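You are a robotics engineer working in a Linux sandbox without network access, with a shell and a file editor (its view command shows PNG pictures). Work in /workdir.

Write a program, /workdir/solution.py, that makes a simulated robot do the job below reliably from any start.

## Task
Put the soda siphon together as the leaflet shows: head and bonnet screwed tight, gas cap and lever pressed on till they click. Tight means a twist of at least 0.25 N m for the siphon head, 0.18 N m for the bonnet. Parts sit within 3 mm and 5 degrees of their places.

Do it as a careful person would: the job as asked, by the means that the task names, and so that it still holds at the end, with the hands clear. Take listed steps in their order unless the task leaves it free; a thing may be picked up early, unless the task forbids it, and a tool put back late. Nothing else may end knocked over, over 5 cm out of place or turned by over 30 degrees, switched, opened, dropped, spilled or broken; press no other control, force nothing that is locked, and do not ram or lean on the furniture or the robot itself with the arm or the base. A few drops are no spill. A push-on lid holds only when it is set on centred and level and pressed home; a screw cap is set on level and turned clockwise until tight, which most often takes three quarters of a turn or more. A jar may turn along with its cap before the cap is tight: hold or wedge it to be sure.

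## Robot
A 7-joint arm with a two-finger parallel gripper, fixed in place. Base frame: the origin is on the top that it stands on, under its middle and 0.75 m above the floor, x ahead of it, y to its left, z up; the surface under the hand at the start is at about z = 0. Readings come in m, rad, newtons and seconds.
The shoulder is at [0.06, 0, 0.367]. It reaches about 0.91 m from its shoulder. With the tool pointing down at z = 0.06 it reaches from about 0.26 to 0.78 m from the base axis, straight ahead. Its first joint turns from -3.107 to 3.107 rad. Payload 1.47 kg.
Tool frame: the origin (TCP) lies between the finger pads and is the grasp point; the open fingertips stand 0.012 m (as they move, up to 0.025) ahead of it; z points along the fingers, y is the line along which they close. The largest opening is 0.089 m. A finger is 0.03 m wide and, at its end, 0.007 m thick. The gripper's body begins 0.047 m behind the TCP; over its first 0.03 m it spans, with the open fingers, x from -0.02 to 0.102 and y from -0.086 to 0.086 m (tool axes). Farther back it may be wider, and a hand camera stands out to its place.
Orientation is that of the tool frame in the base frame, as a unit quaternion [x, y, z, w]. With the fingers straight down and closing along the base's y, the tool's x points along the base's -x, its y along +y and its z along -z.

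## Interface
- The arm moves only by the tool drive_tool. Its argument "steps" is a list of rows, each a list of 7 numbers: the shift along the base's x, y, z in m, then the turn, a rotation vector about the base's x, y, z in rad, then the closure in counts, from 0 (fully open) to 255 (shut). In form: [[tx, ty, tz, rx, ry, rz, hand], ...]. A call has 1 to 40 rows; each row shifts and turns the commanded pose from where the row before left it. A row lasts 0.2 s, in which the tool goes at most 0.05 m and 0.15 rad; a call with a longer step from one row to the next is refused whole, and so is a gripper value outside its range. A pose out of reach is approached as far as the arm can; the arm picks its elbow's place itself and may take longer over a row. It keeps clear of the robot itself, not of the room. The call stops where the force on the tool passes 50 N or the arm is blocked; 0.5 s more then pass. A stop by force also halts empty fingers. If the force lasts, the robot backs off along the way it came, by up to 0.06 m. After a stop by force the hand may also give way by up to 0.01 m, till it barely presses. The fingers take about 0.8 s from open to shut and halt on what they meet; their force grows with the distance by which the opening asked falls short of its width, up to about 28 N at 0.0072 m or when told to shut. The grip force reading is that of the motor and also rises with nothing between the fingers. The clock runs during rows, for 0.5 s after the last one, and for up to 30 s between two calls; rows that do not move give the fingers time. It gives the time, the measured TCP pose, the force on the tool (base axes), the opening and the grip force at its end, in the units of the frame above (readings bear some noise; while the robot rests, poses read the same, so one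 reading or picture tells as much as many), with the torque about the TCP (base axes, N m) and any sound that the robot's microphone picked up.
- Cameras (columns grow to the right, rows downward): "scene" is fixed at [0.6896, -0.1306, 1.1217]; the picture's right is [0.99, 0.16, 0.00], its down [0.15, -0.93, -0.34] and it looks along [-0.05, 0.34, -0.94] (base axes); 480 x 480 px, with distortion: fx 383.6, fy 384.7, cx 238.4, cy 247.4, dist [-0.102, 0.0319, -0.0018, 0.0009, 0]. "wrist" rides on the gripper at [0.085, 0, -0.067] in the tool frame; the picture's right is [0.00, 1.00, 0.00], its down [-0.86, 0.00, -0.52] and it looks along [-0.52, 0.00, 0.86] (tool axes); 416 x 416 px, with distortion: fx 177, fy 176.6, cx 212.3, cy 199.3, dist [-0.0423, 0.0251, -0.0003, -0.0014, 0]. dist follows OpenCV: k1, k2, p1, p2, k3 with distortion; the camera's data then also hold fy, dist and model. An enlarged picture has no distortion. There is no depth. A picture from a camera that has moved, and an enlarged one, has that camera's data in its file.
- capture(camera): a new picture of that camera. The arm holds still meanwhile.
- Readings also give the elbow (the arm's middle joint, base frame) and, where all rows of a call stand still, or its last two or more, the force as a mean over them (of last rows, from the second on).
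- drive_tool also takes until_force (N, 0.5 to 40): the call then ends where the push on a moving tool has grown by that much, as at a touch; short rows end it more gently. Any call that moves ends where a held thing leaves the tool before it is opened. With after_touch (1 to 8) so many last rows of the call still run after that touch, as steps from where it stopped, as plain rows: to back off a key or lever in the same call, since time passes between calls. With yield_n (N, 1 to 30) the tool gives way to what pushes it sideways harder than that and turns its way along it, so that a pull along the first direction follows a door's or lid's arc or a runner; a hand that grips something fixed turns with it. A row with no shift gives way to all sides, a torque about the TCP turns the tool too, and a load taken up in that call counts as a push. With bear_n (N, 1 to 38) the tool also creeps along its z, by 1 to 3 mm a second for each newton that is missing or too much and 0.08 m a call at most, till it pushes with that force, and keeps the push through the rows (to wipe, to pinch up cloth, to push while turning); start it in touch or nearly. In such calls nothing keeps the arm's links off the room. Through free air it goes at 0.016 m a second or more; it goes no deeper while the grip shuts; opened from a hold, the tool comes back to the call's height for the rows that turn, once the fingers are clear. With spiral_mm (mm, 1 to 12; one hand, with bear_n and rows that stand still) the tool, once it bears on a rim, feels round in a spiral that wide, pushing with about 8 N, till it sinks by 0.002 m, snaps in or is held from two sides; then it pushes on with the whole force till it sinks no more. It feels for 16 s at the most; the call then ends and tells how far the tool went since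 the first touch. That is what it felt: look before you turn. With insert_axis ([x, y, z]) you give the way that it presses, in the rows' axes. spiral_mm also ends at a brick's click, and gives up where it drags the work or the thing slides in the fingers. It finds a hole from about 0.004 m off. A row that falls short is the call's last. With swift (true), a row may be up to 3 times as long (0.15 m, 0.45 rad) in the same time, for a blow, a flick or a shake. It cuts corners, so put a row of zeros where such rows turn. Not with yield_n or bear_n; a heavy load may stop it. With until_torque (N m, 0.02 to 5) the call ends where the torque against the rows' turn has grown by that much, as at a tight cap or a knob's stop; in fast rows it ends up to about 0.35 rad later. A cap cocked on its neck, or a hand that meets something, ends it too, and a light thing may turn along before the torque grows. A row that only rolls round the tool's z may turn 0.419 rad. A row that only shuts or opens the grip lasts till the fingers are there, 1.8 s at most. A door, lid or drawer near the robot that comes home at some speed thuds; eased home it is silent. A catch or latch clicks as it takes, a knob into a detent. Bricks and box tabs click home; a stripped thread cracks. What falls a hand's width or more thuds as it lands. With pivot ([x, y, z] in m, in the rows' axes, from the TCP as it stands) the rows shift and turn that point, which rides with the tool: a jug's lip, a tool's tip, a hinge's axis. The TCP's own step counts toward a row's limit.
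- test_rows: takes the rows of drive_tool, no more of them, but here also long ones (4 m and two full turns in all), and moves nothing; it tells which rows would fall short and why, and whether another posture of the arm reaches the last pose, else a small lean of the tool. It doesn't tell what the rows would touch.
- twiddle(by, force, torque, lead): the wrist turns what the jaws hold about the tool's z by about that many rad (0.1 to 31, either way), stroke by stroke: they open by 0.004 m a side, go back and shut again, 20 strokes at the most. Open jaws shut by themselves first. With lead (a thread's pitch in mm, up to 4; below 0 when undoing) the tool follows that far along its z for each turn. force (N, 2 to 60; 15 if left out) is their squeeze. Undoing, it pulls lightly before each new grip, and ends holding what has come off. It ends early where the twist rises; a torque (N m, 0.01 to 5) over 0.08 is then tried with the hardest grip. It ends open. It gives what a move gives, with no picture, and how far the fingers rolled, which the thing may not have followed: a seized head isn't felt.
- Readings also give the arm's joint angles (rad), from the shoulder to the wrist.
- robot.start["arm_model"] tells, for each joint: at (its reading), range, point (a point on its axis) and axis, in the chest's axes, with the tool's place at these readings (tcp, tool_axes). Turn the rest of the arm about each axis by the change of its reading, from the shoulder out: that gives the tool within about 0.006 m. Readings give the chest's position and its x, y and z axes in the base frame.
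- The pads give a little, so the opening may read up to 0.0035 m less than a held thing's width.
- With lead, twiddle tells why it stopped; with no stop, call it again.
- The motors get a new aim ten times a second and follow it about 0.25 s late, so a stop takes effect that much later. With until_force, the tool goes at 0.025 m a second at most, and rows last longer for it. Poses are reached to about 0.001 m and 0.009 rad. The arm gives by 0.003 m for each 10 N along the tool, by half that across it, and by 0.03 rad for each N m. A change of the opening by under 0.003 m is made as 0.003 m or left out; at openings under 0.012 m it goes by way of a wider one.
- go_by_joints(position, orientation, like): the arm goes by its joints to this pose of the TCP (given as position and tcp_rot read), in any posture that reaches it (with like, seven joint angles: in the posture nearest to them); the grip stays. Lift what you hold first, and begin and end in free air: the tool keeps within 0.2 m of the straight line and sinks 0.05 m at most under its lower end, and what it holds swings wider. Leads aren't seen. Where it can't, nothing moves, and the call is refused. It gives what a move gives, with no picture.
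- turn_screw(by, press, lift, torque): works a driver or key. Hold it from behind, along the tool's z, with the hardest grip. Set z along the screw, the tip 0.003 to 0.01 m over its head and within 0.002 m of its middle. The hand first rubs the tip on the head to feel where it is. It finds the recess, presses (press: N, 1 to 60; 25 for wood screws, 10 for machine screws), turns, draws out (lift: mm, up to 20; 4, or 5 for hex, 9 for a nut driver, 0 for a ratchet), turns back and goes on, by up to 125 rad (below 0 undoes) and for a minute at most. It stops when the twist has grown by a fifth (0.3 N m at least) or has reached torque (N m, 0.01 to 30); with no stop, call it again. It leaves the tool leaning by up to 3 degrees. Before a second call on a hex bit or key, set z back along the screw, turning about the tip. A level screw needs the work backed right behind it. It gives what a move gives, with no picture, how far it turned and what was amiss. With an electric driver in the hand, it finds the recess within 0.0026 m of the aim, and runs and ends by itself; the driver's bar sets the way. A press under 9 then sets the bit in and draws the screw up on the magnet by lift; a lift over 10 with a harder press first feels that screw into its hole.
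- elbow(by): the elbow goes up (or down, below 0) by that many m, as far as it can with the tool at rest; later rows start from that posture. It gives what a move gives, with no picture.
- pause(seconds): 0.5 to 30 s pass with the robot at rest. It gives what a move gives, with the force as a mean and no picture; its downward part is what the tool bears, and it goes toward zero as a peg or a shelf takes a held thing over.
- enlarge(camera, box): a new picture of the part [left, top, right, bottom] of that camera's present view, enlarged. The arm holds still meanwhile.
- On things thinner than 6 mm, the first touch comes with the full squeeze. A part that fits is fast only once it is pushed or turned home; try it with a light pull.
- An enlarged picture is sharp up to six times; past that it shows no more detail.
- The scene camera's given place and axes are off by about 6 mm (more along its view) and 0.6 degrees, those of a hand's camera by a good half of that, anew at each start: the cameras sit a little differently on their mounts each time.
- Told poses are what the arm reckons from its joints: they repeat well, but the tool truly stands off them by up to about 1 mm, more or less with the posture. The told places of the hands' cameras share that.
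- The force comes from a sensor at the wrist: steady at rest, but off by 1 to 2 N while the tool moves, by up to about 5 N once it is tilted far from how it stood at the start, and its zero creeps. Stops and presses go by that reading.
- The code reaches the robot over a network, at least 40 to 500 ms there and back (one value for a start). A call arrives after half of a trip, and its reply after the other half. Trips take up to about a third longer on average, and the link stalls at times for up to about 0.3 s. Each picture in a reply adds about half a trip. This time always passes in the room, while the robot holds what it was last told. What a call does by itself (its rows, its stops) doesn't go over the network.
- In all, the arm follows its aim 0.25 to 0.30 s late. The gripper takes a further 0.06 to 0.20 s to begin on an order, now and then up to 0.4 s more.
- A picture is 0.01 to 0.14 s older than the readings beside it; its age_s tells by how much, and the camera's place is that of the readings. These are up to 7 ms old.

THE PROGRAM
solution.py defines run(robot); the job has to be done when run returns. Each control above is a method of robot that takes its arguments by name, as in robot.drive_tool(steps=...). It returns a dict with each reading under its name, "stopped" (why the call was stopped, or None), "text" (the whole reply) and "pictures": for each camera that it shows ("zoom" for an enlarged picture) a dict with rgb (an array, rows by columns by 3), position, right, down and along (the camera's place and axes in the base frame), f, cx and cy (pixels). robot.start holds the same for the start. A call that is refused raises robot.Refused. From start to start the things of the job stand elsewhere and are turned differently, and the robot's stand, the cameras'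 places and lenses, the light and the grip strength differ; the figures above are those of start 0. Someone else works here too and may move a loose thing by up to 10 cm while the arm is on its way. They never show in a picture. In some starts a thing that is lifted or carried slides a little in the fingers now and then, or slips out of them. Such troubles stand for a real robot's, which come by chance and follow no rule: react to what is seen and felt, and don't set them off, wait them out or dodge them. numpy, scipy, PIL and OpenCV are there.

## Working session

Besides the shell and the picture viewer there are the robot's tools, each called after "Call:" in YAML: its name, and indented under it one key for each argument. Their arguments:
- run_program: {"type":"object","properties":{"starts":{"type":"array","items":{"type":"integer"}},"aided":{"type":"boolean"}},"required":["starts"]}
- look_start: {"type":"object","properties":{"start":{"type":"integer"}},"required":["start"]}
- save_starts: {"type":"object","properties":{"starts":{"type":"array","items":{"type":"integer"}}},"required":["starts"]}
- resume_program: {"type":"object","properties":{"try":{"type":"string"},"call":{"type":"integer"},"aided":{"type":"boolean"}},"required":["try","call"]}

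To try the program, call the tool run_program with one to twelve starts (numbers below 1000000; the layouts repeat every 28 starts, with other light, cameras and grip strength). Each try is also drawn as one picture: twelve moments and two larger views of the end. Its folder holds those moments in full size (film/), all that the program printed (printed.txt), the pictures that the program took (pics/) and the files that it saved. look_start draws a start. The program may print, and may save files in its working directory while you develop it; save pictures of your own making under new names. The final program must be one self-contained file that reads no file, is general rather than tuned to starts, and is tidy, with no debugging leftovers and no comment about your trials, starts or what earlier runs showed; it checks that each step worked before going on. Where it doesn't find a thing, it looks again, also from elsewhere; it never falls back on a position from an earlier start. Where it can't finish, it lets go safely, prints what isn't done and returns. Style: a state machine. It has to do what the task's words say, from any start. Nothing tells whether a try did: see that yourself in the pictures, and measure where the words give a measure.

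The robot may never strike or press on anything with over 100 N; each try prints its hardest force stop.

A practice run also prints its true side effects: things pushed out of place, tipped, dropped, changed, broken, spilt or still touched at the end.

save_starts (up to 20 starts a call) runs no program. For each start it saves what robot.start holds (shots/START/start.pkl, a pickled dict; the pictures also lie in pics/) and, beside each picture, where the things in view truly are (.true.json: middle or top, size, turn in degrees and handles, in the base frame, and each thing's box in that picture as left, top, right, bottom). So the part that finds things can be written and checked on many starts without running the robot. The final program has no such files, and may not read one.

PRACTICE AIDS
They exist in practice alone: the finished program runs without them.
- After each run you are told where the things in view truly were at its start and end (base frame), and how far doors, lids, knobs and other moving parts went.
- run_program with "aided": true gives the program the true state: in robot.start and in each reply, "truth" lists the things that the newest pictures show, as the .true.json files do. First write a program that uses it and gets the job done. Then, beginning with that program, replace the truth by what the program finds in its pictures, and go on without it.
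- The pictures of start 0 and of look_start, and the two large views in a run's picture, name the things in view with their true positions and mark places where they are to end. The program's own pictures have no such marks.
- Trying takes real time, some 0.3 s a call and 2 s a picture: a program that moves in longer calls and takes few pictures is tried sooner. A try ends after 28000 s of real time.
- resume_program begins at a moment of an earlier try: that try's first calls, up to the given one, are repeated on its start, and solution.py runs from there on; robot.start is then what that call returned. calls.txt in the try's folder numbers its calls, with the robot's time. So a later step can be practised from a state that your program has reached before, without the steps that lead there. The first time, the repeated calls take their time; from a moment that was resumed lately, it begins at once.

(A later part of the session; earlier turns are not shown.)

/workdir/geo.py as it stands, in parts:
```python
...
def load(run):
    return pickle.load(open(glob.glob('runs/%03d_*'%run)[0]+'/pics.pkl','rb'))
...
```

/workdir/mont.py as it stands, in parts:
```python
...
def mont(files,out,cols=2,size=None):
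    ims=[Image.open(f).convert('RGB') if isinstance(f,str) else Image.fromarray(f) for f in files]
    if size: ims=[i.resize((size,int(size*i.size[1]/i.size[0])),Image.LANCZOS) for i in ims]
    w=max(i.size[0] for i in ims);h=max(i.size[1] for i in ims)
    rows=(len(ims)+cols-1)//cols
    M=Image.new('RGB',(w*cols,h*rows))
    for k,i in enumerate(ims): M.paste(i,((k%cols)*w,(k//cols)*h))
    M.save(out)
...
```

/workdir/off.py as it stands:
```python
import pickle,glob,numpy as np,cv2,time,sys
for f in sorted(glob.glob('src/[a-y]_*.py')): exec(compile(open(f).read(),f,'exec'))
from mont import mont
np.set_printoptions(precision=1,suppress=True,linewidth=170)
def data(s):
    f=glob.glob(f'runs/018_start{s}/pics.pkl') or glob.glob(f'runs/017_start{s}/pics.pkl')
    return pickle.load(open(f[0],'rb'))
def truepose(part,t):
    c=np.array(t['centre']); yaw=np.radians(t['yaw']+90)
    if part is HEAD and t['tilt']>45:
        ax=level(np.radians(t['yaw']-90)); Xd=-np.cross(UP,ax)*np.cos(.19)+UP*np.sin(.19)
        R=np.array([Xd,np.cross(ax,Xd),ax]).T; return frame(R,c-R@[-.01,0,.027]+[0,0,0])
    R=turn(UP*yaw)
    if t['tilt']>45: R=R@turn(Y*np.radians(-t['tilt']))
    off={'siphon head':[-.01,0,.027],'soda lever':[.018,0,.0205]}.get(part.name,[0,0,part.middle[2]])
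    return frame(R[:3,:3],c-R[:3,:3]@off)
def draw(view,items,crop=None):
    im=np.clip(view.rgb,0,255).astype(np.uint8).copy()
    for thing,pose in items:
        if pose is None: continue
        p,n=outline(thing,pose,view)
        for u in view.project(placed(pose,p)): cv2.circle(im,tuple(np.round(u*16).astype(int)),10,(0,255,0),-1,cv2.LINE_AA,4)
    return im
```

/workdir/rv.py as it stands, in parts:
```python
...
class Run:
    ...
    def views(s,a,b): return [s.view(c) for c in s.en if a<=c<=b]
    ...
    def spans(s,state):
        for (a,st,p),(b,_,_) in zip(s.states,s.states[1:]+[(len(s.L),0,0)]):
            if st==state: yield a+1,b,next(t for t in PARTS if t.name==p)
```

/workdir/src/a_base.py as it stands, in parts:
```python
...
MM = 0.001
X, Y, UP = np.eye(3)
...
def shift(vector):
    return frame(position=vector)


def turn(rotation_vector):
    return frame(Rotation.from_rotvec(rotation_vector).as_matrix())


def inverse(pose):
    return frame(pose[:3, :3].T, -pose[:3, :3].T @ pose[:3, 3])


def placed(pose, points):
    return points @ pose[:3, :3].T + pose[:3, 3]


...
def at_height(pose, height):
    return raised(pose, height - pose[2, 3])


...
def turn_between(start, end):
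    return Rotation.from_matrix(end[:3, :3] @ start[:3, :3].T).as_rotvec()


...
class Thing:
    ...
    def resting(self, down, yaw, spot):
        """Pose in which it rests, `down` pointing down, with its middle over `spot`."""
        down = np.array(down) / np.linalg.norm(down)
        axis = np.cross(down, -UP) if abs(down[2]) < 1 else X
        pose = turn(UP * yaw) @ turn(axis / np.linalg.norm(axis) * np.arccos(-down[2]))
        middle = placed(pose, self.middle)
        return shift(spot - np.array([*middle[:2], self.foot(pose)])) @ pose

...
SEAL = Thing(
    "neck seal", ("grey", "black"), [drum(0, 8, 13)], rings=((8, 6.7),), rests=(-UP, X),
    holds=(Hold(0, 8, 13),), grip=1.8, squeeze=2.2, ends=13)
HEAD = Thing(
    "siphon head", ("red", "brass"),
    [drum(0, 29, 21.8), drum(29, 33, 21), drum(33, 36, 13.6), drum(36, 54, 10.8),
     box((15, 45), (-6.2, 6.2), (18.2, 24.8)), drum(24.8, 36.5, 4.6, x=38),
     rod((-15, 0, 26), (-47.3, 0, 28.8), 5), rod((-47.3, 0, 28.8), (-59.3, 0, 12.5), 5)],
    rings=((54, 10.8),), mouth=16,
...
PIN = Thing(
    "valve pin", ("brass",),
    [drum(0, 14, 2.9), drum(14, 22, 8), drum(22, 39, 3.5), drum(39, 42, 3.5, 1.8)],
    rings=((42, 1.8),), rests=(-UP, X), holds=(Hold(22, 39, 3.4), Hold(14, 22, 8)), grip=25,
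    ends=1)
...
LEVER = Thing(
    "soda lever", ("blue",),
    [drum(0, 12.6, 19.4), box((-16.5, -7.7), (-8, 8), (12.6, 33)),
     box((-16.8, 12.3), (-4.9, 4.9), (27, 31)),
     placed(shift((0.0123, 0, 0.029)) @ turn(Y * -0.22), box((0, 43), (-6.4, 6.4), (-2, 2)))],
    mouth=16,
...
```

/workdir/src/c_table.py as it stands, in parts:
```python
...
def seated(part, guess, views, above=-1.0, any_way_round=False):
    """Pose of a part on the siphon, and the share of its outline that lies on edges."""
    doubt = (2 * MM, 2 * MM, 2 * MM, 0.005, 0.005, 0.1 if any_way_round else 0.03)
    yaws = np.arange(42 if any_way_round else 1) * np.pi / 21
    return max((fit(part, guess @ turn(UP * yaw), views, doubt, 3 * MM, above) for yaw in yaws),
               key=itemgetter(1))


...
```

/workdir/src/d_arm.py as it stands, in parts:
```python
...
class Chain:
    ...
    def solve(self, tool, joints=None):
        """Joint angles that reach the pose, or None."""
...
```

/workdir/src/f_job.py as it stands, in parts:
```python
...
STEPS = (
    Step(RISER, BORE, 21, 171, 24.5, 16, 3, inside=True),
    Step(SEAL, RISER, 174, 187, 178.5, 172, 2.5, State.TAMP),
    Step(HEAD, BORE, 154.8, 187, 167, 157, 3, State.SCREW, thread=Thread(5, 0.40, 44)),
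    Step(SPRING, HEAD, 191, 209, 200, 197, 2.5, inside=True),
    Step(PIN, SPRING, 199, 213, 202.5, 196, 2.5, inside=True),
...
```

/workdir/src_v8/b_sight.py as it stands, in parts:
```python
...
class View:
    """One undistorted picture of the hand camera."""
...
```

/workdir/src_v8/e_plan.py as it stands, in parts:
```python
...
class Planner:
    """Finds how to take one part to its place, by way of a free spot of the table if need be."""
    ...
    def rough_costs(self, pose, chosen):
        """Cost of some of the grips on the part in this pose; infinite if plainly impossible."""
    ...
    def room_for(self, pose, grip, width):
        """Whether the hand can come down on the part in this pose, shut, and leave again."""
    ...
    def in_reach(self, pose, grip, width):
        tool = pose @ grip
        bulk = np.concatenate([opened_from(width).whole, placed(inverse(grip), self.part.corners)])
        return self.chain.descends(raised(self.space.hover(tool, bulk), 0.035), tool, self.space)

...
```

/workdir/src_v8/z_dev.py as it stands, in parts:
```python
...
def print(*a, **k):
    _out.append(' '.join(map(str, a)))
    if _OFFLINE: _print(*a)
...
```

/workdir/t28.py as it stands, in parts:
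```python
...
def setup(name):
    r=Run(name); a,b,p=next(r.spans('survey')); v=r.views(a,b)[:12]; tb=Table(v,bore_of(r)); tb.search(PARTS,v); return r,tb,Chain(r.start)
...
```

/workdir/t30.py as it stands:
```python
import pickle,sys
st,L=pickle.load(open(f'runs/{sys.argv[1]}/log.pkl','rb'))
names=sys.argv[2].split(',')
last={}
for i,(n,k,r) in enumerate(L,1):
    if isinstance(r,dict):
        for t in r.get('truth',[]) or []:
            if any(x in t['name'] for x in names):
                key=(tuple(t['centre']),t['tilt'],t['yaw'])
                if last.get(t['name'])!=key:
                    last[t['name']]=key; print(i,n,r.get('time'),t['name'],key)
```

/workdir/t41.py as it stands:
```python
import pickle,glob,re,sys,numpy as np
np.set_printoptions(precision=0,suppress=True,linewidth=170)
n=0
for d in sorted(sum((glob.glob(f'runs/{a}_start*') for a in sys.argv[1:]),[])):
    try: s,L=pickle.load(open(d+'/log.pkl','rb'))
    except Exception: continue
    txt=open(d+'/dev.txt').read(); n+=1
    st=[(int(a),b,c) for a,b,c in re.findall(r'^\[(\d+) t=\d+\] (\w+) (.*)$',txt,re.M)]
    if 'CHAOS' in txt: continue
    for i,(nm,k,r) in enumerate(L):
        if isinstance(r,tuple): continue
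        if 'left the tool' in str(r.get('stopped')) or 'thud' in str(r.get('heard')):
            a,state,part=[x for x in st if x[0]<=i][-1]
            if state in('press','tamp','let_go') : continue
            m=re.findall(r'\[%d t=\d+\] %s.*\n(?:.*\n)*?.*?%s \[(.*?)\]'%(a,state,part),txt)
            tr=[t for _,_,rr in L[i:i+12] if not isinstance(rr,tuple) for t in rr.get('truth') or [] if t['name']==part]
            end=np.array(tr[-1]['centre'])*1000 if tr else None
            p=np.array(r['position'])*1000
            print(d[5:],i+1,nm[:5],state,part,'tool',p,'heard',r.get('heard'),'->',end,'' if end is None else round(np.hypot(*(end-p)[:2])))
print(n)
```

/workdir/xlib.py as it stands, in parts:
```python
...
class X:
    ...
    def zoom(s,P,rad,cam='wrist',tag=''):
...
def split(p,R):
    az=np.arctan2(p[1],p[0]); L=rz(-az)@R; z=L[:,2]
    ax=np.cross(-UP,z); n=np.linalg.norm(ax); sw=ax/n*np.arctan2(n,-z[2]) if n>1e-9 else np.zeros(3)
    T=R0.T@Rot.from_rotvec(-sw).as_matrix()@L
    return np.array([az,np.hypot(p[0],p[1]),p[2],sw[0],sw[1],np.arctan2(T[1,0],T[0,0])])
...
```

Call:
run_program:
  starts: [45,43,42,33,47,48,49,50,51,52]
  aided: true

```text
start 45: the program ran to its end; ended at 928 s after 494 calls; force stops 0; side effects: none; picture: runs/033_start45/film.png
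truly, at the start (base frame, m): riser tube middle [0.498, 0.525, 0.101], turned -111.0 degrees; neck seal middle [0.236, 0.25, 0.004], turned -55.0 degrees; valve spring middle [0.639, 0.392, 0.011], turned -33.0 degrees; valve pin middle [0.34, 0.337, 0.021], turned 136.0 degrees; siphon head middle [0.254, 0.386, 0.02], turned 45.0 degrees; bonnet middle [0.454, 0.161, 0.014], turned -78.0 degrees; gas cap middle [0.501, 0.189, 0.008], turned 179.0 degrees; soda lever middle [0.228, 0.112, 0.02], turned 98.0 degrees; siphon bottle middle [0.385, 0.251, 0.088], turned -135.0 degrees; leaflet middle [0.313, -0.153, 0.133], turned -128.0 degrees
truly, at the end (base frame, m): valve pin middle [0.385, 0.251, 0.22], turned 23.0 degrees; siphon head middle [0.395, 0.253, 0.182], turned 103.0 degrees; bonnet middle [0.386, 0.251, 0.212], turned -69.0 degrees; gas cap middle [0.349, 0.243, 0.189], turned 12.0 degrees; soda lever middle [0.368, 0.247, 0.236], turned 103.0 degrees; siphon bottle middle [0.386, 0.251, 0.088], turned -135.0 degrees; peg board middle [0.463, 0.478, 0.084], turned -111.0 degrees; leaflet middle [0.313, -0.153, 0.133], turned -128.0 degrees
The siphon is put together.
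calls 494 t=928 cpu 49

start 43: the program did not end by itself; ended at 3220 s after 1175 calls; force stops 0; side effects: none; picture: runs/033_start43/film.png
truly, at the start (base frame, m): riser tube middle [0.329, 0.081, 0.101], turned -59.0 degrees; neck seal middle [0.387, -0.133, 0.004], turned 2.0 degrees; valve spring middle [0.376, 0.043, 0.025], turned -33.0 degrees; valve pin middle [0.513, 0.068, 0.021], turned 11.0 degrees; siphon head middle [0.741, -0.236, 0.02], turned 23.0 degrees; bonnet middle [0.574, -0.455, 0.014], turned -98.0 degrees; gas cap middle [0.694, -0.355, 0.008], turned -56.0 degrees; soda lever middle [0.671, -0.156, 0.02], turned 106.0 degrees; peg board middle [0.344, 0.026, 0.084], turned -59.0 degrees; gas cartridge box middle [0.477, 0.435, 0.036], turned -39.0 degrees
truly, at the end (base frame, m): siphon head middle [0.52, -0.104, 0.182], turned -129.0 degrees; bonnet middle [0.527, -0.11, 0.212], turned -152.0 degrees; gas cap middle [0.556, -0.134, 0.189], turned -28.0 degrees; soda lever middle [0.435, -0.404, 0.02], turned 120.0 degrees; siphon bottle middle [0.527, -0.11, 0.088], turned -45.0 degrees

start 42: the program ran to its end; ended at 985 s after 458 calls; force stops 0; side effects: none; picture: runs/033_start42/film.png
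truly, at the start (base frame, m): riser tube middle [0.715, -0.374, 0.101], turned -149.0 degrees; neck seal middle [0.405, -0.143, 0.004], turned -102.0 degrees; valve spring middle [0.483, -0.167, 0.011], turned -23.0 degrees; valve pin middle [0.591, -0.317, 0.008], turned -141.0 degrees; siphon head middle [0.312, -0.343, 0.02], turned 92.0 degrees; bonnet middle [0.228, -0.348, 0.014], turned -135.0 degrees; gas cap middle [0.115, -0.396, 0.008], turned -69.0 degrees; soda lever middle [0.253, -0.185, 0.02], turned 141.0 degrees; siphon bottle middle [0.45, -0.295, 0.088], turned 180.0 degrees
truly, at the end (base frame, m): valve pin middle [0.45, -0.295, 0.22], turned 105.0 degrees; siphon head middle [0.454, -0.303, 0.182], turned 28.0 degrees; bonnet middle [0.45, -0.295, 0.212], turned 159.0 degrees; gas cap middle [0.432, -0.261, 0.189], turned 43.0 degrees; soda lever middle [0.442, -0.279, 0.236], turned 28.0 degrees; siphon bottle middle [0.45, -0.295, 0.088], turned -179.0 degrees; peg board middle [0.66, -0.389, 0.084], turned -149.0 degrees; leaflet middle [0.207, -0.601, 0.133], turned 174.0 degrees
The siphon is put together.
calls 458 t=984 cpu 47

start 33: the program ran to its end; ended at 963 s after 578 calls; force stops 0; side effects: none; picture: runs/033_start33/film.png
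truly, at the start (base frame, m): riser tube middle [0.291, 0.119, 0.101], turned 31.0 degrees; neck seal middle [0.357, 0.287, 0.004], turned -110.0 degrees; valve spring middle [0.655, 0.035, 0.011], turned -103.0 degrees; valve pin middle [0.619, 0.05, 0.021], turned -75.0 degrees; siphon head middle [0.615, 0.322, 0.02], turned 99.0 degrees; bonnet middle [0.482, 0.129, 0.014], turned 43.0 degrees; gas cap middle [0.53, 0.034, 0.008], turned -109.0 degrees; soda lever middle [0.736, 0.349, 0.02], turned -30.0 degrees; peg board middle [0.346, 0.134, 0.084], turned 31.0 degrees; siphon bottle middle [0.6, 0.195, 0.088], turned 0.0 degrees
truly, at the end (base frame, m): valve spring middle [0.916, 0.375, 0.006], turned -98.0 degrees; valve pin middle [0.595, 0.079, 0.008], turned -137.0 degrees; siphon head middle [0.609, 0.194, 0.182], turned 85.0 degrees; bonnet middle [0.482, 0.129, 0.014], turned 43.0 degrees; gas cap middle [0.53, 0.034, 0.008], turned -109.0 degrees; soda lever middle [0.461, 0.379, 0.02], turned 29.0 degrees; siphon bottle middle [0.6, 0.195, 0.088], turned -1.0 degrees; leaflet middle [0.796, 0.534, 0.133], turned 1.0 degrees; peg board middle [0.346, 0.134, 0.084], turned 31.0 degrees
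siphon head, PLACE: a move was cut short (the held thing left the tool; the commanded pose is now the measured
siphon head, PLACE: a move was cut short (the held thing left the tool; the commanded pose is now the measured
valve spring, PLAN: there is no way to take it
valve spring, PLAN: there is no way to take it
valve spring, PLAN: there is no way to take it
valve spring, LOCATE: it is not where it was seen
valve spring, PLAN: there is no way to take it
valve spring, LOCATE: it is not where it was seen
valve spring, PLAN: there is no way to take it
valve spring, PLAN: there is no way to take it
valve spring, PLAN: there is no way to take it
valve spring, PLAN: there is no way to take it
Not done: valve spring, valve pin, bonnet, gas cap, soda lever
calls 578 t=963 cpu 188

start 47: the program ran to its end; ended at 1112 s after 549 calls; force stops 0; side effects: none; picture: runs/033_start47/film.png
truly, at the start (base frame, m): riser tube middle [0.386, 0.365, 0.101], turned 21.0 degrees; neck seal middle [0.547, 0.104, 0.004], turned -55.0 degrees; valve spring middle [0.461, 0.133, 0.011], turned 97.0 degrees; valve pin middle [0.281, 0.285, 0.021], turned -177.0 degrees; siphon head middle [0.75, 0.365, 0.02], turned -122.0 degrees; bonnet middle [0.765, 0.125, 0.014], turned 95.0 degrees; gas cap middle [0.734, 0.256, 0.008], turned -21.0 degrees; soda lever middle [0.595, 0.359, 0.02], turned 157.0 degrees; siphon bottle middle [0.6, 0.245, 0.088], turned 0.0 degrees
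truly, at the end (base frame, m): valve pin middle [0.6, 0.246, 0.22], turned -32.0 degrees; siphon head middle [0.609, 0.245, 0.182], turned 88.0 degrees; bonnet middle [0.6, 0.245, 0.212], turned -19.0 degrees; gas cap middle [0.562, 0.246, 0.189], turned 55.0 degrees; soda lever middle [0.582, 0.246, 0.236], turned 89.0 degrees; siphon bottle middle [0.6, 0.245, 0.088], turned 0.0 degrees; peg board middle [0.442, 0.371, 0.084], turned 21.0 degrees; leaflet middle [0.841, 0.566, 0.133], turned 5.0 degrees
The siphon is put together.
calls 549 t=1112 cpu 60

start 48: the program ran to its end; ended at 922 s after 501 calls; force stops 0; side effects: none; picture: runs/033_start48/film.png
truly, at the start (base frame, m): riser tube middle [0.257, 0.131, 0.101], turned -18.0 degrees; neck seal middle [0.473, 0.091, 0.004], turned -76.0 degrees; valve spring middle [0.319, 0.278, 0.011], turned 177.0 degrees; valve pin middle [0.453, 0.136, 0.021], turned 98.0 degrees; siphon head middle [0.653, 0.316, 0.02], turned -56.0 degrees; bonnet middle [0.529, 0.301, 0.014], turned -34.0 degrees; gas cap middle [0.716, 0.146, 0.008], turned -131.0 degrees; soda lever middle [0.799, 0.119, 0.02], turned -150.0 degrees; siphon bottle middle [0.55, 0.195, 0.088], turned 0.0 degrees; peg board middle [0.305, 0.1, 0.084], turned -18.0 degrees
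truly, at the end (base frame, m): valve pin middle [0.551, 0.194, 0.22], turned 59.0 degrees; siphon head middle [0.559, 0.194, 0.182], turned 86.0 degrees; bonnet middle [0.55, 0.194, 0.212], turned -104.0 degrees; gas cap middle [0.512, 0.197, 0.189], turned 48.0 degrees; soda lever middle [0.532, 0.196, 0.236], turned 85.0 degrees; siphon bottle middle [0.55, 0.194, 0.088], turned 0.0 degrees; peg board middle [0.305, 0.1, 0.084], turned -18.0 degrees
The siphon is put together.
calls 501 t=922 cpu 53

start 49: the program ran to its end; ended at 1088 s after 637 calls; force stops 0; side effects: none; picture: runs/033_start49/film.png
truly, at the start (base frame, m): riser tube middle [0.207, 0.378, 0.101], turned 32.0 degrees; neck seal middle [0.318, 0.229, 0.004], turned -100.0 degrees; valve spring middle [0.213, 0.211, 0.011], turned -178.0 degrees; valve pin middle [0.343, 0.121, 0.021], turned 78.0 degrees; siphon head middle [0.646, 0.139, 0.02], turned -66.0 degrees; bonnet middle [0.261, 0.248, 0.014], turned 101.0 degrees; gas cap middle [0.478, 0.181, 0.008], turned -156.0 degrees; soda lever middle [0.667, 0.434, 0.02], turned -20.0 degrees; siphon bottle middle [0.45, 0.295, 0.088], turned 0.0 degrees
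truly, at the end (base frame, m): valve pin middle [0.451, 0.295, 0.22], turned 33.0 degrees; siphon head middle [0.441, 0.293, 0.182], turned -79.0 degrees; bonnet middle [0.45, 0.294, 0.212], turned 110.0 degrees; gas cap middle [0.488, 0.302, 0.189], turned -142.0 degrees; soda lever middle [0.468, 0.298, 0.236], turned -78.0 degrees; siphon bottle middle [0.45, 0.294, 0.088], turned 0.0 degrees; peg board middle [0.261, 0.394, 0.084], turned 32.0 degrees; leaflet middle [0.669, 0.615, 0.133], turned -4.0 degrees
riser tube, PLACE: a move was cut short (the held thing left the tool; the commanded pose is now the measured 
valve pin, PLACE: a move was cut short (stopped in row 1: the held thing left the tool; the commanded pose is 
valve pin, PLACE: a move was cut short (the held thing left the tool; the commanded pose is now the measured o
The siphon is put together.
calls 637 t=1087 cpu 96

start 50: the program ran to its end; ended at 912 s after 499 calls; force stops 0; side effects: none; picture: runs/033_start50/film.png
truly, at the start (base frame, m): riser tube middle [0.647, -0.245, 0.101], turned -143.0 degrees; neck seal middle [0.381, -0.112, 0.004], turned 46.0 degrees; valve spring middle [0.706, -0.375, 0.011], turned -4.0 degrees; valve pin middle [0.256, -0.414, 0.021], turned 105.0 degrees; siphon head middle [0.136, -0.268, 0.02], turned -80.0 degrees; bonnet middle [0.023, -0.275, 0.014], turned 69.0 degrees; gas cap middle [-0.003, -0.325, 0.008], turned 95.0 degrees; soda lever middle [0.238, -0.143, 0.02], turned 131.0 degrees; leaflet middle [0.146, -0.547, 0.133], turned 178.0 degrees; siphon bottle middle [0.35, -0.295, 0.088], turned 180.0 degrees
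truly, at the end (base frame, m): valve pin middle [0.35, -0.295, 0.22], turned -144.0 degrees; siphon head middle [0.353, -0.303, 0.182], turned 20.0 degrees; bonnet middle [0.35, -0.295, 0.212], turned 0.0 degrees; gas cap middle [0.337, -0.259, 0.189], turned -152.0 degrees; soda lever middle [0.344, -0.278, 0.236], turned 21.0 degrees; siphon bottle middle [0.35, -0.295, 0.088], turned -179.0 degrees; peg board middle [0.594, -0.265, 0.084], turned -143.0 degrees; leaflet middle [0.146, -0.547, 0.133], turned 178.0 degrees
neck seal, PICK: it has been moved
neck seal, LOCATE: it is not where it was seen
The siphon is put together.
calls 499 t=912 cpu 69

start 51: the program ran to its end; ended at 1092 s after 554 calls; force stops 0; side effects: none; picture: runs/033_start51/film.png
truly, at the start (base frame, m): riser tube middle [0.18, 0.176, 0.101], turned 24.0 degrees; neck seal middle [0.57, 0.25, 0.004], turned -61.0 degrees; valve spring middle [0.199, 0.372, 0.011], turned -90.0 degrees; valve pin middle [0.35, 0.364, 0.021], turned 151.0 degrees; siphon head middle [0.556, 0.355, 0.02], turned -52.0 degrees; bonnet middle [0.443, 0.181, 0.014], turned -132.0 degrees; gas cap middle [0.608, 0.192, 0.008], turned 127.0 degrees; soda lever middle [0.674, 0.207, 0.02], turned -13.0 degrees; siphon bottle middle [0.45, 0.295, 0.088], turned 0.0 degrees; peg board middle [0.236, 0.185, 0.084], turned 24.0 degrees
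truly, at the end (base frame, m): valve pin middle [0.45, 0.296, 0.22], turned 130.0 degrees; siphon head middle [0.459, 0.297, 0.182], turned 102.0 degrees; bonnet middle [0.45, 0.295, 0.212], turned -175.0 degrees; gas cap middle [0.413, 0.287, 0.189], turned -38.0 degrees; soda lever middle [0.433, 0.291, 0.236], turned 103.0 degrees; siphon bottle middle [0.45, 0.295, 0.088], turned 1.0 degrees; peg board middle [0.236, 0.185, 0.084], turned 24.0 degrees; leaflet middle [0.604, 0.577, 0.133], turned 14.0 degrees
gas cap, PICK: it has been moved
gas cap, LOCATE: it is not where it was seen
The siphon is put together.
calls 554 t=1092 cpu 173

start 52: the program ran to its end; ended at 1110 s after 715 calls; force stops 0; side effects: none; picture: runs/033_start52/film.png
truly, at the start (base frame, m): riser tube middle [0.247, 0.271, 0.101], turned -14.0 degrees; neck seal middle [0.329, 0.121, 0.004], turned 147.0 degrees; valve spring middle [0.133, 0.244, 0.011], turned -14.0 degrees; valve pin middle [0.639, 0.114, 0.021], turned 119.0 degrees; siphon head middle [0.698, 0.272, 0.02], turned 78.0 degrees; bonnet middle [0.807, 0.172, 0.014], turned 99.0 degrees; gas cap middle [0.587, -0.01, 0.008], turned 155.0 degrees; soda lever middle [0.809, 0.312, 0.02], turned 68.0 degrees; gas cartridge box middle [0.08, 0.595, 0.036], turned 6.0 degrees; peg board middle [0.297, 0.244, 0.084], turned -14.0 degrees
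truly, at the end (base frame, m): neck seal middle [0.5, 0.246, 0.178], turned -122.0 degrees; valve pin middle [0.639, 0.114, 0.021], turned 119.0 degrees; siphon head middle [0.698, 0.272, 0.02], turned 78.0 degrees; bonnet middle [0.807, 0.172, 0.014], turned 99.0 degrees; gas cap middle [0.587, -0.01, 0.008], turned 155.0 degrees; soda lever middle [0.453, 0.038, 0.02], turned -153.0 degrees; siphon bottle middle [0.5, 0.245, 0.088], turned 0.0 degrees; leaflet middle [0.808, 0.514, 0.133], turned 5.0 degrees
valve spring, LOCATE: it is not where it was seen
valve spring, LOCATE: it is not where it was seen
valve spring, LOCATE: it is not where it was seen
neck seal, CHECK: it is not in its place
neck seal, LOCATE: it is not where it was seen
neck seal, LOCATE: it is not where it was seen
neck seal, LOCATE: it is not where it was seen
neck seal, SURVEY: it is not to be seen
neck seal, LOCATE: it is not where it was seen
neck seal, LOCATE: it is not where it was seen
neck seal, LOCATE: it is not where it was seen
Not done: neck seal, siphon head, valve spring, valve pin, bonnet, gas cap, soda lever
calls 715 t=1110 cpu 276
```

```bash
cd /workdir; ls runs/033_start43; cat runs/033_start43/printed.txt | tail -5; tail -30 runs/033_start43/calls.txt | cut -c1-150;  awk '{t=$2; if (t-p>20) print; p=t}' runs/033_start43/calls.txt | tail -40 | tr '\n' ';'
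```

```text
calls.txt
film
film.png
pics
printed.txt
solution.py
1146 3142.3 s drive_tool
1147 3144.1 s go_by_joints
1148 3144.6 s enlarge
1149 3148.2 s go_by_joints
1150 3148.4 s enlarge
1151 3152.0 s go_by_joints
1152 3152.3 s enlarge
1153 3183.8 s go_by_joints
1154 3185.3 s go_by_joints
1155 3185.6 s enlarge
1156 3186.0 s enlarge
1157 3186.5 s enlarge
1158 3189.6 s go_by_joints
1159 3189.9 s enlarge
1160 3190.3 s enlarge
1161 3190.8 s enlarge
1162 3193.8 s go_by_joints
1163 3194.2 s enlarge
1164 3194.6 s enlarge
1165 3195.1 s enlarge
1166 3198.2 s go_by_joints
1167 3198.5 s enlarge
1168 3199.0 s enlarge
1169 3199.4 s enlarge
1170 3210.5 s go_by_joints
1171 3210.8 s enlarge
1172 3215.2 s go_by_joints
1173 3215.5 s enlarge
1174 3219.1 s go_by_joints
1175 3219.4 s enlarge
55 101.0 s go_by_joints;448 951.2 s go_by_joints;471 1022.2 s go_by_joints;496 1095.2 s go_by_joints;516 1164.7 s go_by_joints;539 1237.9 s go_by_joints;562 1306.8 s go_by_joints;585 1383.6 s go_by_joints;610 1463.6 s go_by_joints;634 1542.4 s go_by_joints;654 1604.0 s go_by_joints;679 1674.8 s go_by_joints;702 1749.8 s go_by_joints;730 1833.6 s go_by_joints;757 1916.0 s go_by_joints;780 1994.3 s go_by_joints;803 2067.3 s go_by_joints;827 2143.2 s go_by_joints;850 2220.8 s go_by_joints;874 2300.3 s go_by_joints;898 2379.4 s go_by_joints;921 2457.7 s go_by_joints;942 2525.5 s go_by_joints;967 2601.8 s go_by_joints;991 2681.4 s go_by_joints;1012 2751.6 s go_by_joints;1036 2821.9 s go_by_joints;1059 2893.4 s go_by_joints;1083 2967.3 s go_by_joints;1108 3044.7 s go_by_joints;1133 3120.5 s go_by_joints;1153 3183.8 s go_by_joints;
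```

```bash
cd /workdir; grep -v "^    roll" runs/033_start52/dev.txt | cut -c1-170 | sed -n 3,75p
```

```text
    bore [499.6 245.1 170. ] [0.5, 0.245, 0.088] mount [ 1.5 -0.3 -1.2 14.  -2.9 -3.4]
[39 t=55] survey riser tube
    riser tube [250.3 270.1] e3 | neck seal [328.3 121.4] e1 | siphon head [696.  272.1] e2 | valve spring [116.8 579.4] e336 | valve pin [637.4 115.2] e2 | bonnet [803.5
[55 t=69] prepare riser tube
    early ['valve spring', 'soda lever']
[55 t=69] locate valve spring
    located leaning sup 0.08  err [-16.5 335.7  -0.9] lean 116.2/0
valve spring, LOCATE: it is not where it was seen
[62 t=103] recover valve spring
[62 t=103] survey valve spring
    riser tube [250.1 270.1] e3 | neck seal [328.4 121.4] e1 | siphon head [696.3 271.9] e2 | valve spring [ 74.6 187.5] e81 | valve pin [637.6 115. ] e2 | bonnet [803.8 
[79 t=122] locate valve spring
    located sup 0.00  err [-133. -244.    0.] lean 0.0/0
valve spring, LOCATE: it is not where it was seen
[89 t=150] recover valve spring
[89 t=150] survey valve spring
    riser tube [250.1 270.2] e3 | neck seal [328.3 121.3] e1 | siphon head [696.4 272.1] e2 | valve spring [437.7 180.3] e311 | valve pin [637.7 115.1] e2 | bonnet [803.9
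[106 t=167] locate valve spring
    located leaning sup 0.09  err [306.3 -62.2  14.6] lean 166.1/0
valve spring, LOCATE: it is not where it was seen
[113 t=192] recover valve spring
[113 t=192] survey valve spring
    riser tube [249.9 270.1] e3 | neck seal [328.4 121.2] e1 | siphon head [696.3 272. ] e2 | valve spring [133.  243.4] e1 | valve pin [637.7 115. ] e2 | bonnet [804.  1
[146 t=241] locate valve spring
    located sup 0.68  err [-0.4  0.6  0. ] lean 0.3/0
[155 t=256] plan valve spring
    tilt 30>30 width 11.6 final False goal [385.6 443.1   0. ]
[155 t=256] pick valve spring
    pre-grasp sup 0.68 moved [-0.2 -3.2 -0. ] err [-0.6 -2.6  0. ] lean 0.3/0
    grip 11.5 18.4 F [ 0.  -0.1  0.1]
[164 t=275] set_down valve spring
    held sups [0.49, 0.52, 0.39, 0.41] open 11.5 moved [ 0.  -0.3 -0.8] before: err [-0.3  1.1 -0.1] lean 0.2/1 after: err [-0.3  0.8 -0.9] lean 0.1/1
    touch True part z -0.9 tool [378.1 445.7  31.1] F [-0.1  0.1  0.5]
[174 t=290] locate soda lever
    located sup 0.59  err [-2.6 -1.2  1.1] lean 1.0/0 yaw 0.5
[182 t=303] plan soda lever
    tilt 44>45 width 12.8 final False goal [446.7  54.4   0. ]
[182 t=303] pick soda lever
    pre-grasp sup 0.84 moved [ 4.8 -1.2 -0.2] err [ 2.2 -2.4  0.8] lean 1.1/0 yaw 1.1
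    grip 14.0 23.4 F [0.1 0.1 0.1]
[193 t=323] set_down soda lever
    held sups [0.39, 0.54, 0.46, 0.41] open 14.0 moved [0. 0. 0.] before: err [ 2.  -3.1  5.8] lean 0.4/9 yaw -0.2 after: err [ 2.  -3.1  5.8] lean 0.4/9 yaw -0.2
    touch True part z 10.0 tool [468.8  16.5  56.1] F [ 0.3 -0.1 -0.3]
[203 t=339] locate riser tube
    located sup 0.89 moved [-3.6  1.1 -0.1] err [-0.7  0.1 -0.1] lean 0.0/0
[211 t=351] plan riser tube
    tilt 0>0 width 12.0 final True goal [499.6 245.1  21. ]
[211 t=351] pick riser tube
    pre-grasp sup 0.69 moved [ 0.9  0.3 -0. ] err [ 0.1  0.4 -0. ] lean 0.1/0
    grip 11.9 18.6 F [-0.1  0.1  0.3]
[217 t=364] place riser tube
    held sups [0.48, 0.49, 0.35, 0.36] open 11.9 moved [-0.2 -0.2 -1.5] before: err [ 0.2 -0.6  1.1] lean 0.2/0 after: err [ 0.  -0.8 -0.4] lean 0.4/0
    touch True part z 20.7 tool [499.9 244.7 201.8] F [-0.2 -0.3  1. ]
[229 t=396] let_go riser tube
[232 t=401] check riser tube
    check riser tube sup 0.75 moved [-0.4 -0.4  0. ] yaw -0.1 err [-0.5 -0.1  0. ] lean 0.1/0
[238 t=410] locate neck seal
    located sup 0.59  err [-1.2 -0.   0. ] lean 0.1/0
[245 t=421] plan neck seal
    tilt 0>0 width 26.0 final True goal [499.4 245.  174. ]
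[245 t=421] pick neck seal
    pre-grasp sup 0.38 moved [ 0.2  0.2 -0.2] err [-1.   0.2 -0.2] lean 0.1/0
    grip 24.5 1.9 F [-0.1  0.   0.1]
[252 t=431] place neck seal
    held sups [0.37, 0.35, 0.41, 0.44] open 24.5 moved [0. 0. 0.] before: err [ 0.1 -1.1 -0.2] lean 0.0/0 after: err [ 0.1 -1.1 -0.2] lean 0.0/0
    touch True part z 184.6 tool [500.1 244.4 211.7] F [0. 0. 0.]
    touch False part z 173.6 tool [500.1 244.1 200.7] F [ 1.2 -0.8  2.7]
[262 t=450] tamp neck seal
    touch True  tool [499.6 245.2 207.2] F [0.1 0.3 0.5]
[268 t=459] let_go neck seal
[270 t=462] check neck seal
    check neck seal sup 0.29 moved [-0.9  0.6  0.5] yaw -0.1 err [-0.6 -0.5  0.5] lean 0.0/0
neck seal, CHECK: it is not in its place
```

```bash
cd /workdir; sed -n '405,475p' runs/033_start43/calls.txt | awk '{printf "%s:%s:%s ", $1,$2,substr($4,1,2)}'; echo; ls runs/033_start43/pics | head -5; ls runs/033_start43/pics | wc -l; grep -A3 "plan soda lever" runs/031_start43/dev.txt | head; cat > t47.py <<'E'
from t28 import *
r,tb,ch=setup('031_start43')
base=at_height(shift(tb.bore),0)
for yaw in (-39,):
    B=base@turn(UP*np.radians(yaw))
    for s in STEPS[:7]: tb.parts[s.part]=B@shift((s.offset*MM,0,s.seat*MM))
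    goal=B@shift((0,0,.216)); pose=LEVER.resting(-UP,np.radians(210),np.array([.435,-.404,0])); tb.parts[LEVER]=pose
    pl=Planner(LEVER,tb,ch); c=np.flatnonzero(pl.grips.pitches<=0)
    print(c,pl.rough_costs(pose,c),pl.rough_costs(goal,c))
    for i in c:
        g,w=pl.grips.poses[i],pl.grips.widths[i]
        print([ (pl.room_for(P,g,w),pl.in_reach(P,g,w),ch.solve(P@g)) for P in (pose,goal)])
E
timeout 200 python3 t47.py
```

```text
405:845.8:go 406:847.8:dr 407:848.1:en 408:851.6:dr 409:852.6:dr 410:853.6:dr 411:854.7:dr 412:855.9:dr 413:858.8:dr 414:860.1:dr 415:861.4:dr 416:862.8:dr 417:864.1:dr 418:867.0:dr 419:868.8:dr 420:870.4:dr 421:872.0:dr 422:873.7:dr 423:875.3:dr 424:876.9:dr 425:878.6:dr 426:880.2:dr 427:881.9:dr 428:883.5:dr 429:885.1:dr 430:887.3:dr 431:888.5:dr 432:889.9:dr 433:891.8:dr 434:893.8:go 435:894.0:en 436:897.7:go 437:898.9:dr 438:899.2:en 439:902.8:go 440:903.1:en 441:905.4:go 442:906.6:dr 443:907.0:en 444:910.6:go 445:910.9:en 446:914.6:go 447:914.9:en 448:951.2:go 449:951.6:en 450:953.4:dr 451:956.4:dr 452:957.6:dr 453:959.0:dr 454:960.3:dr 455:961.8:dr 456:964.4:go 457:967.0:go 458:968.2:dr 459:968.5:en 460:970.5:dr 461:972.4:dr 462:973.7:dr 463:975.1:dr 464:976.8:dr 465:980.2:go 466:980.6:en 467:984.2:go 468:984.6:en 469:988.1:go 470:988.5:en 471:1022.2:go 472:1022.5:en 473:1024.4:dr 474:1027.4:dr 475:1028.7:dr 
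000_scene.json
000_scene.png
000_wrist.json
000_wrist.png
002_zoom.json
540
[481 t=982] plan soda lever
    tilt 0>0 width 16.0 final True goal [ 526.6 -110.   216. ]
[481 t=982] pick soda lever
    pre-grasp sup 0.95 moved [-0.2 -0.2  0. ] err [-0.6 -0.2  0.6] lean 0.1/0 yaw -0.4
[0 1] [0. 0.] [0. 0.]
[(True, True, array([-0.8,  0.8, -0. ,  1.9, -0. ,  0.5, -1.3])), (True, True, array([-0.2,  0.1,  0. ,  2.1,  0. ,  0.9, -2.7]))]
[(True, True, array([-0.8,  0.8, -0. ,  1.9, -0. ,  0.5,  1.8])), (True, True, array([-0.2,  0.1, -0. ,  2.1,  0. ,  0.9,  0.4]))]
```

View /workdir/runs/033_start43/film.png

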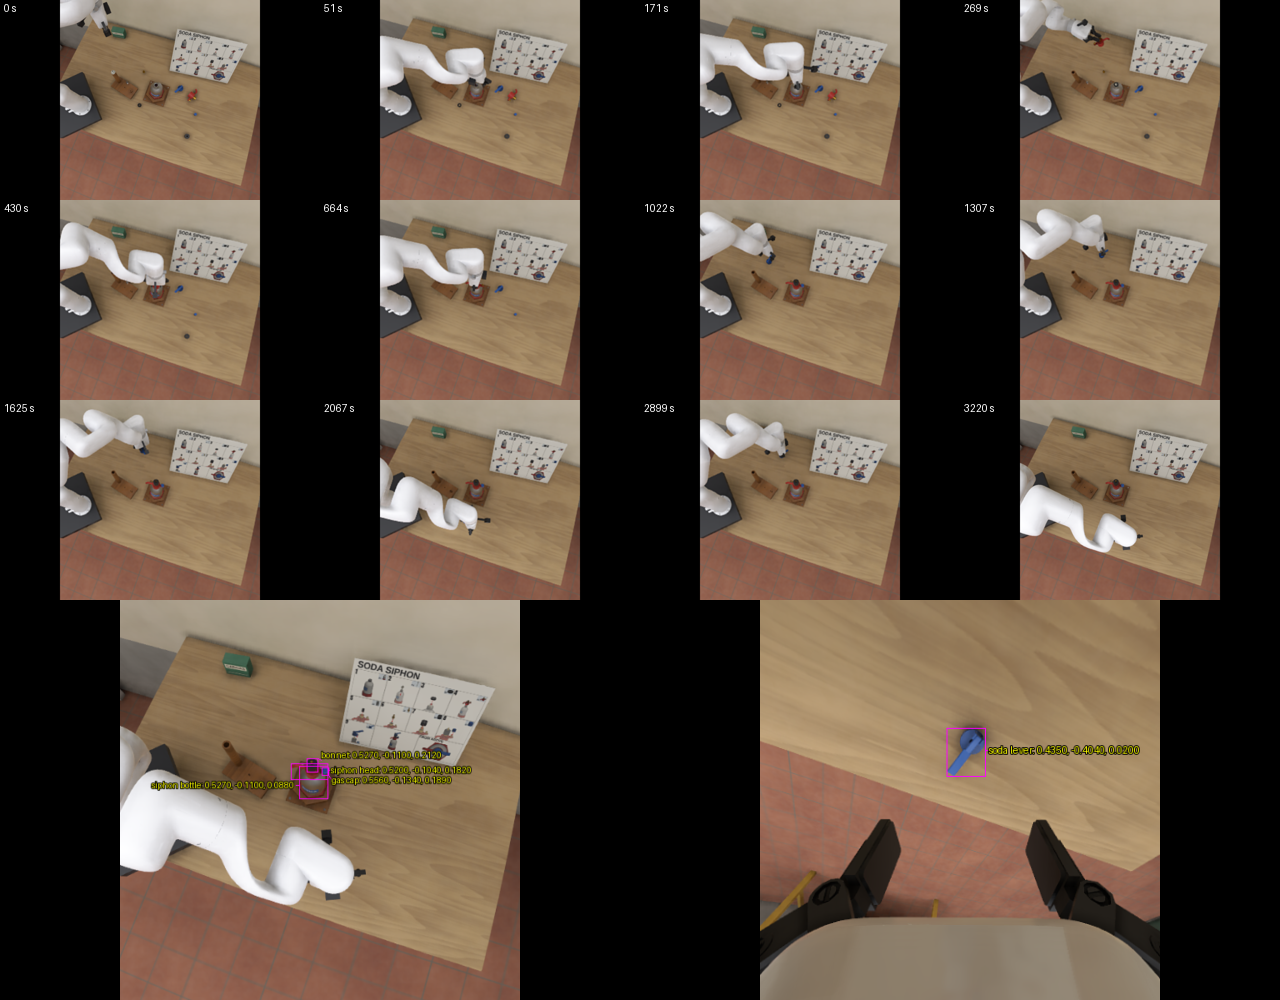

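```bash
cd /workdir; cat > t47.py <<'E'
from t28 import *
r,tb,ch=setup('031_start43')
base=at_height(shift(tb.bore),0)
B=base@turn(UP*np.radians(-39))
for dy in (1,1.5,2,2.5,3):
    for s in STEPS[:7]: tb.parts[s.part]=B@shift((s.offset*MM,dy*MM*(s.part is PIN),s.seat*MM))
    goal=B@shift((0,0,.216)); pose=LEVER.resting(-UP,np.radians(210),np.array([.435,-.404,0])); tb.parts[LEVER]=pose
    pl=Planner(LEVER,tb,ch); c=np.flatnonzero(pl.grips.pitches<=0)
    print(dy,[pl.room_for(goal,pl.grips.poses[i],pl.grips.widths[i]) for i in c])
# the real pictures of 033
import json
fs=sorted(glob.glob('runs/033_start43/pics/*zoom.json'),key=lambda f:int(f.split('/')[-1].split('_')[0]))
calls=[l.split() for l in open('runs/033_start43/calls.txt') if l[0].isdigit()]
en=[int(c[0]) for c in calls if c[3]=='enlarge']
print(len(fs),len(en),json.load(open(fs[0])))
print([ (c,round(json.load(open(f))['position'][2],2)) for c,f in zip(en,fs) if 230<c<446])
E
timeout 300 python3 t47.py; grep -h "check valve pin" runs/03[13]*/dev.txt | sed 's/.*moved//' 
```

```text
1 [True, True]
1.5 [True, True]
2 [np.False_, np.False_]
2.5 [np.False_, np.False_]
3 [np.False_, np.False_]
268 268 {'position': [0.2461, 0.1243, 0.5006], 'right': [-0.2954, 0.9553, 0.0], 'down': [0.702, 0.2171, 0.6783], 'along': [0.6481, 0.2004, -0.7348], 'f': 241.0, 'cx': 213.1, 'cy': 261.9, 'age_s': 0.088}
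[(233, 0.28), (235, 0.28), (237, 0.28), (240, 0.15), (250, 0.32), (259, 0.34), (261, 0.34), (263, 0.34), (265, 0.28), (267, 0.28), (269, 0.28), (271, 0.16), (281, 0.36), (290, 0.34), (292, 0.34), (294, 0.34), (297, 0.28), (299, 0.28), (301, 0.28), (303, 0.15), (312, 0.37), (359, 0.34), (361, 0.34), (363, 0.34), (367, 0.27), (369, 0.27), (371, 0.27), (373, 0.16), (383, 0.15), (391, 0.27), (393, 0.27), (395, 0.27), (397, 0.14), (407, 0.36), (435, 0.34), (438, 0.34), (440, 0.35), (443, 0.28), (445, 0.28)]
[363 t=695] check valve pin
 [ 0.3 -0.2  0.4] yaw -0.1 err [-0.   0.   0.4] lean 0.0/0
[312 t=521] check valve pin
 [-0.3 -0.   0.5] yaw -0.3 err [-0.5  1.4  0.5] lean 0.0/0
[576 t=915] check valve pin
 [0.3 0.4 0.2] yaw 0.0 err [0.3 0.1 0.2] lean 0.0/0
[294 t=592] check valve pin
 [-0.1  0.2  0.4] yaw -0.2 err [0.1 0.  0.4] lean 0.1/0
[579 t=1269] check valve pin
 [-0.8  0.8  0.5] yaw -0.1 err [0.3 0.4 0.5] lean 0.1/0
[329 t=643] check valve pin
 [-0.1 -0.1  0.3] yaw -0.1 err [-0.1 -0.7  0.3] lean 0.0/0
[318 t=526] check valve pin
 [0.  0.3 0.2] yaw -0.1 err [0.8 0.5 0.2] lean 0.0/0
[283 t=532] check valve pin
 [-0.2  0.3 -0. ] yaw 0.1 err [-0.2  0.3 -0. ] lean 0.0/0
[352 t=659] check valve pin
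 [0.3 0.1 0.1] yaw -0.1 err [-0.3 -0.6  0.1] lean 0.0/0
[290 t=599] check valve pin
 [-0.   0.2  0.3] yaw -0.1 err [-0.3  0.2  0.3] lean 0.0/0
[286 t=527] check valve pin
 [ 0.5 -0.2 -0. ] yaw 0.0 err [-0.3 -0.2 -0. ] lean 0.0/0
[325 t=656] check valve pin
 [ 0.1 -0.3  0.4] yaw -0.1 err [ 0.1 -0.5  0.4] lean 0.1/0
[291 t=531] check valve pin
 [ 0.1 -0.4  0.4] yaw -0.2 err [0.5 0.  0.4] lean 0.1/0
[441 t=727] check valve pin
 [ 0.2 -0.9  0.2] yaw -0.2 err [-0.3 -0.4  0.2] lean 0.0/0
[309 t=558] check valve pin
 [-0.1  0.2  0.3] yaw -0.1 err [-0.3  0.1  0.3] lean 0.1/0
[357 t=703] check valve pin
 [-0.3  0.3  0.9] yaw -0.1 err [ 0.1 -0.1  0.9] lean 0.0/0
```

```bash
cd /workdir; cat > t48.py <<'E'
from t28 import *
import json
fs=sorted(glob.glob('runs/033_start43/pics/*zoom.json'),key=lambda f:int(f.split('/')[-1].split('_')[0]))
calls=[l.split() for l in open('runs/033_start43/calls.txt') if l[0].isdigit()]
en=[int(c[0]) for c in calls if c[3]=='enlarge']; Fs=dict(zip(en,fs))
eye=Run('031_start43').eye
V=lambda cs:[View(dict(json.load(open(Fs[c])),rgb=np.array(Image.open(Fs[c][:-4]+'png').convert('RGB'))),eye) for c in cs]
B=shift((.5266,-.110,0))@turn(UP*np.radians(-39))
p,s=seated(PIN,B@shift((0,0,.199)),V([290,292,294]),.213); print('pin',placed(inverse(B),p[:3,3])*1000,s)
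h=B@shift((0,0,.1548))
for cs in ([233,235,237],[259,261,263],[290,292,294],[359,361,363],[435,438,440]):
    h,s=seated(HEAD,at_height(h,.1548),V(cs)); print('head',placed(inverse(B),h[:3,3])*1000,s,np.degrees(turn_between(B,h)))
vs=V([435,438,440])
mont([draw(v,[(HEAD,h)]) for v in vs],'m.png',3,416)
E
timeout 300 python3 t48.py
```

```text
pin [  0.1   2.  199.3] 0.95718193
head [  0.    0.  154.8] 0.0 [0. 0. 0.]
head [ -1.    0.7 155.5] 0.72475046 [0.1 0.1 2. ]
head [ -0.9   0.8 155.9] 0.73862475 [0.2 0.2 2. ]
head [ -0.7  -0.6 155.9] 0.58002883 [ 0.3  0.3 -0.5]
head [ -0.4  -0.6 157.3] 0.4278728 [ 0.3  0.2 -0.7]
```

View /workdir/m.png

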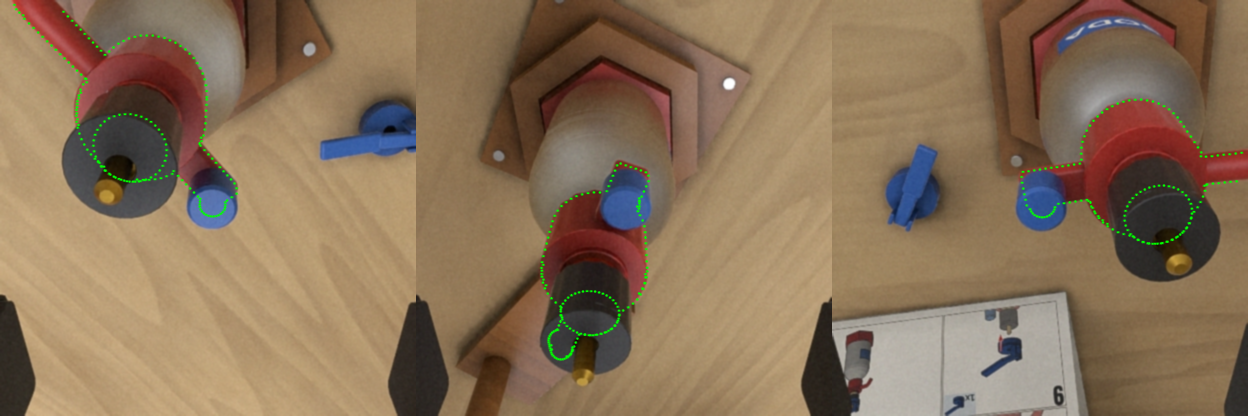

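```bash
cd /workdir; grep -h "check neck seal sup" runs/0{29,30,31,33}*/dev.txt | awk '{print $5}' | sort -n | tr '\n' ' '; echo; grep -h -B6 -A1 "check neck seal sup" runs/031_start29/dev.txt | cut -c1-140| head -9; for p in "riser tube" "siphon head" "valve spring" "valve pin" bonnet "gas cap" "soda lever"; do echo -n "$p: "; grep -h -A3 "\] check $p" runs/0{29,30,31,33}*/dev.txt | grep "check $p sup" | sed 's/.*sup //' | awk '{print $1}' | sort -n | head -6 | tr '\n' ' '; echo; done; cat > t49.py <<'E'
from rv import *
r=Run('033_start52'); vs=r.views(271,277)
p,s=seated(SEAL,shift((.4996,.245,.174)),vs)
ims=[draw(v,[(SEAL,p)]) for v in vs]
r=Run('031_start29'); a,b,_=[x for x in r.spans('check') if x[2] is SEAL][0]; vs=r.views(a,b)
p,s=seated(SEAL,shift((.4497,-.2953,.174)),vs); print(s)
ims+=[draw(v,[(SEAL,p)]) for v in vs]
mont(ims,'m.png',3,330)
E
python3 t49.py;  python3 t41.py 033; python3 t30.py 033_start33 "valve spring,valve pin" | cut -c1-150 | head
```

```text
0.29 0.50 0.51 0.57 0.66 0.69 0.71 0.73 0.73 0.75 0.78 0.80 0.80 0.80 0.82 0.83 0.84 0.84 0.84 0.84 0.84 0.85 0.85 0.85 0.85 0.85 0.86 0.86 0.86 0.86 0.86 0.86 0.87 0.87 0.87 0.88 0.88 
    held sups [0.08, 0.14, 0.16, 0.12] open 24.0 moved [0. 0. 0.] before: err [ 76.4 148.5 214. ] lean 0.2/0 after: err [ 76.4 148.5 214. ] 
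    touch False part z 172.0 tool [ 449.7 -295.9  199.9] F [-0.3 -0.2  0.1]
[117 t=216] tamp neck seal
    touch False  tool [ 449.9 -296.   201.6] F [0.5 0.  0.6]
[122 t=224] let_go neck seal
[124 t=227] check neck seal
    check neck seal sup 0.51 moved [-0.1  0.3 -6.4] yaw -0.0 err [ 76.5 148.8 167.6] lean 0.0/0
neck seal, CHECK: it is not home; off by [ 0.1  0.3 -6.4] mm
--
riser tube: 0.73 0.74 0.75 0.75 0.80 0.81 
siphon head: 0.52 0.61 0.62 0.68 0.70 0.72 
valve spring: 0.61 0.62 0.64 0.66 0.66 0.68 
valve pin: 0.85 0.88 0.90 0.92 0.92 0.93 
bonnet: 0.68 0.79 0.80 0.83 0.85 0.85 
gas cap: 0.91 0.91 0.91 0.92 0.93 0.93 
soda lever: 0.74 0.76 0.78 0.79 0.81 0.82 
0.49474224
033_start33 194 go_by place siphon head tool [599. -91.  63.] heard None -> [592. -87.  27.] 8
033_start33 229 go_by place siphon head tool [620.  99. 192.] heard None -> [631. -13.  20.] 113
033_start49 70 go_by place riser tube tool [404. 319. 379.] heard thud, thud -> [458. 492.   9.] 181
033_start49 353 drive place valve pin tool [343. 121.  78.] heard None -> [343. 121.  21.] 1
033_start49 389 go_by place valve pin tool [413. 173. 138.] heard None -> [423. 157.   8.] 19
9
1 go_by_joints 1.4 valve spring ((0.655, 0.035, 0.011), 0, -103.0)
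1 go_by_joints 1.4 valve pin ((0.619, 0.05, 0.021), 0, -75.0)
229 go_by_joints 369.3 valve spring ((0.915, 0.37, 0.006), 90, -98.0)
229 go_by_joints 369.3 valve pin ((0.595, 0.079, 0.008), 90, -137.0)
230 drive_tool 371.3 valve spring ((0.916, 0.375, 0.006), 90, -98.0)
```

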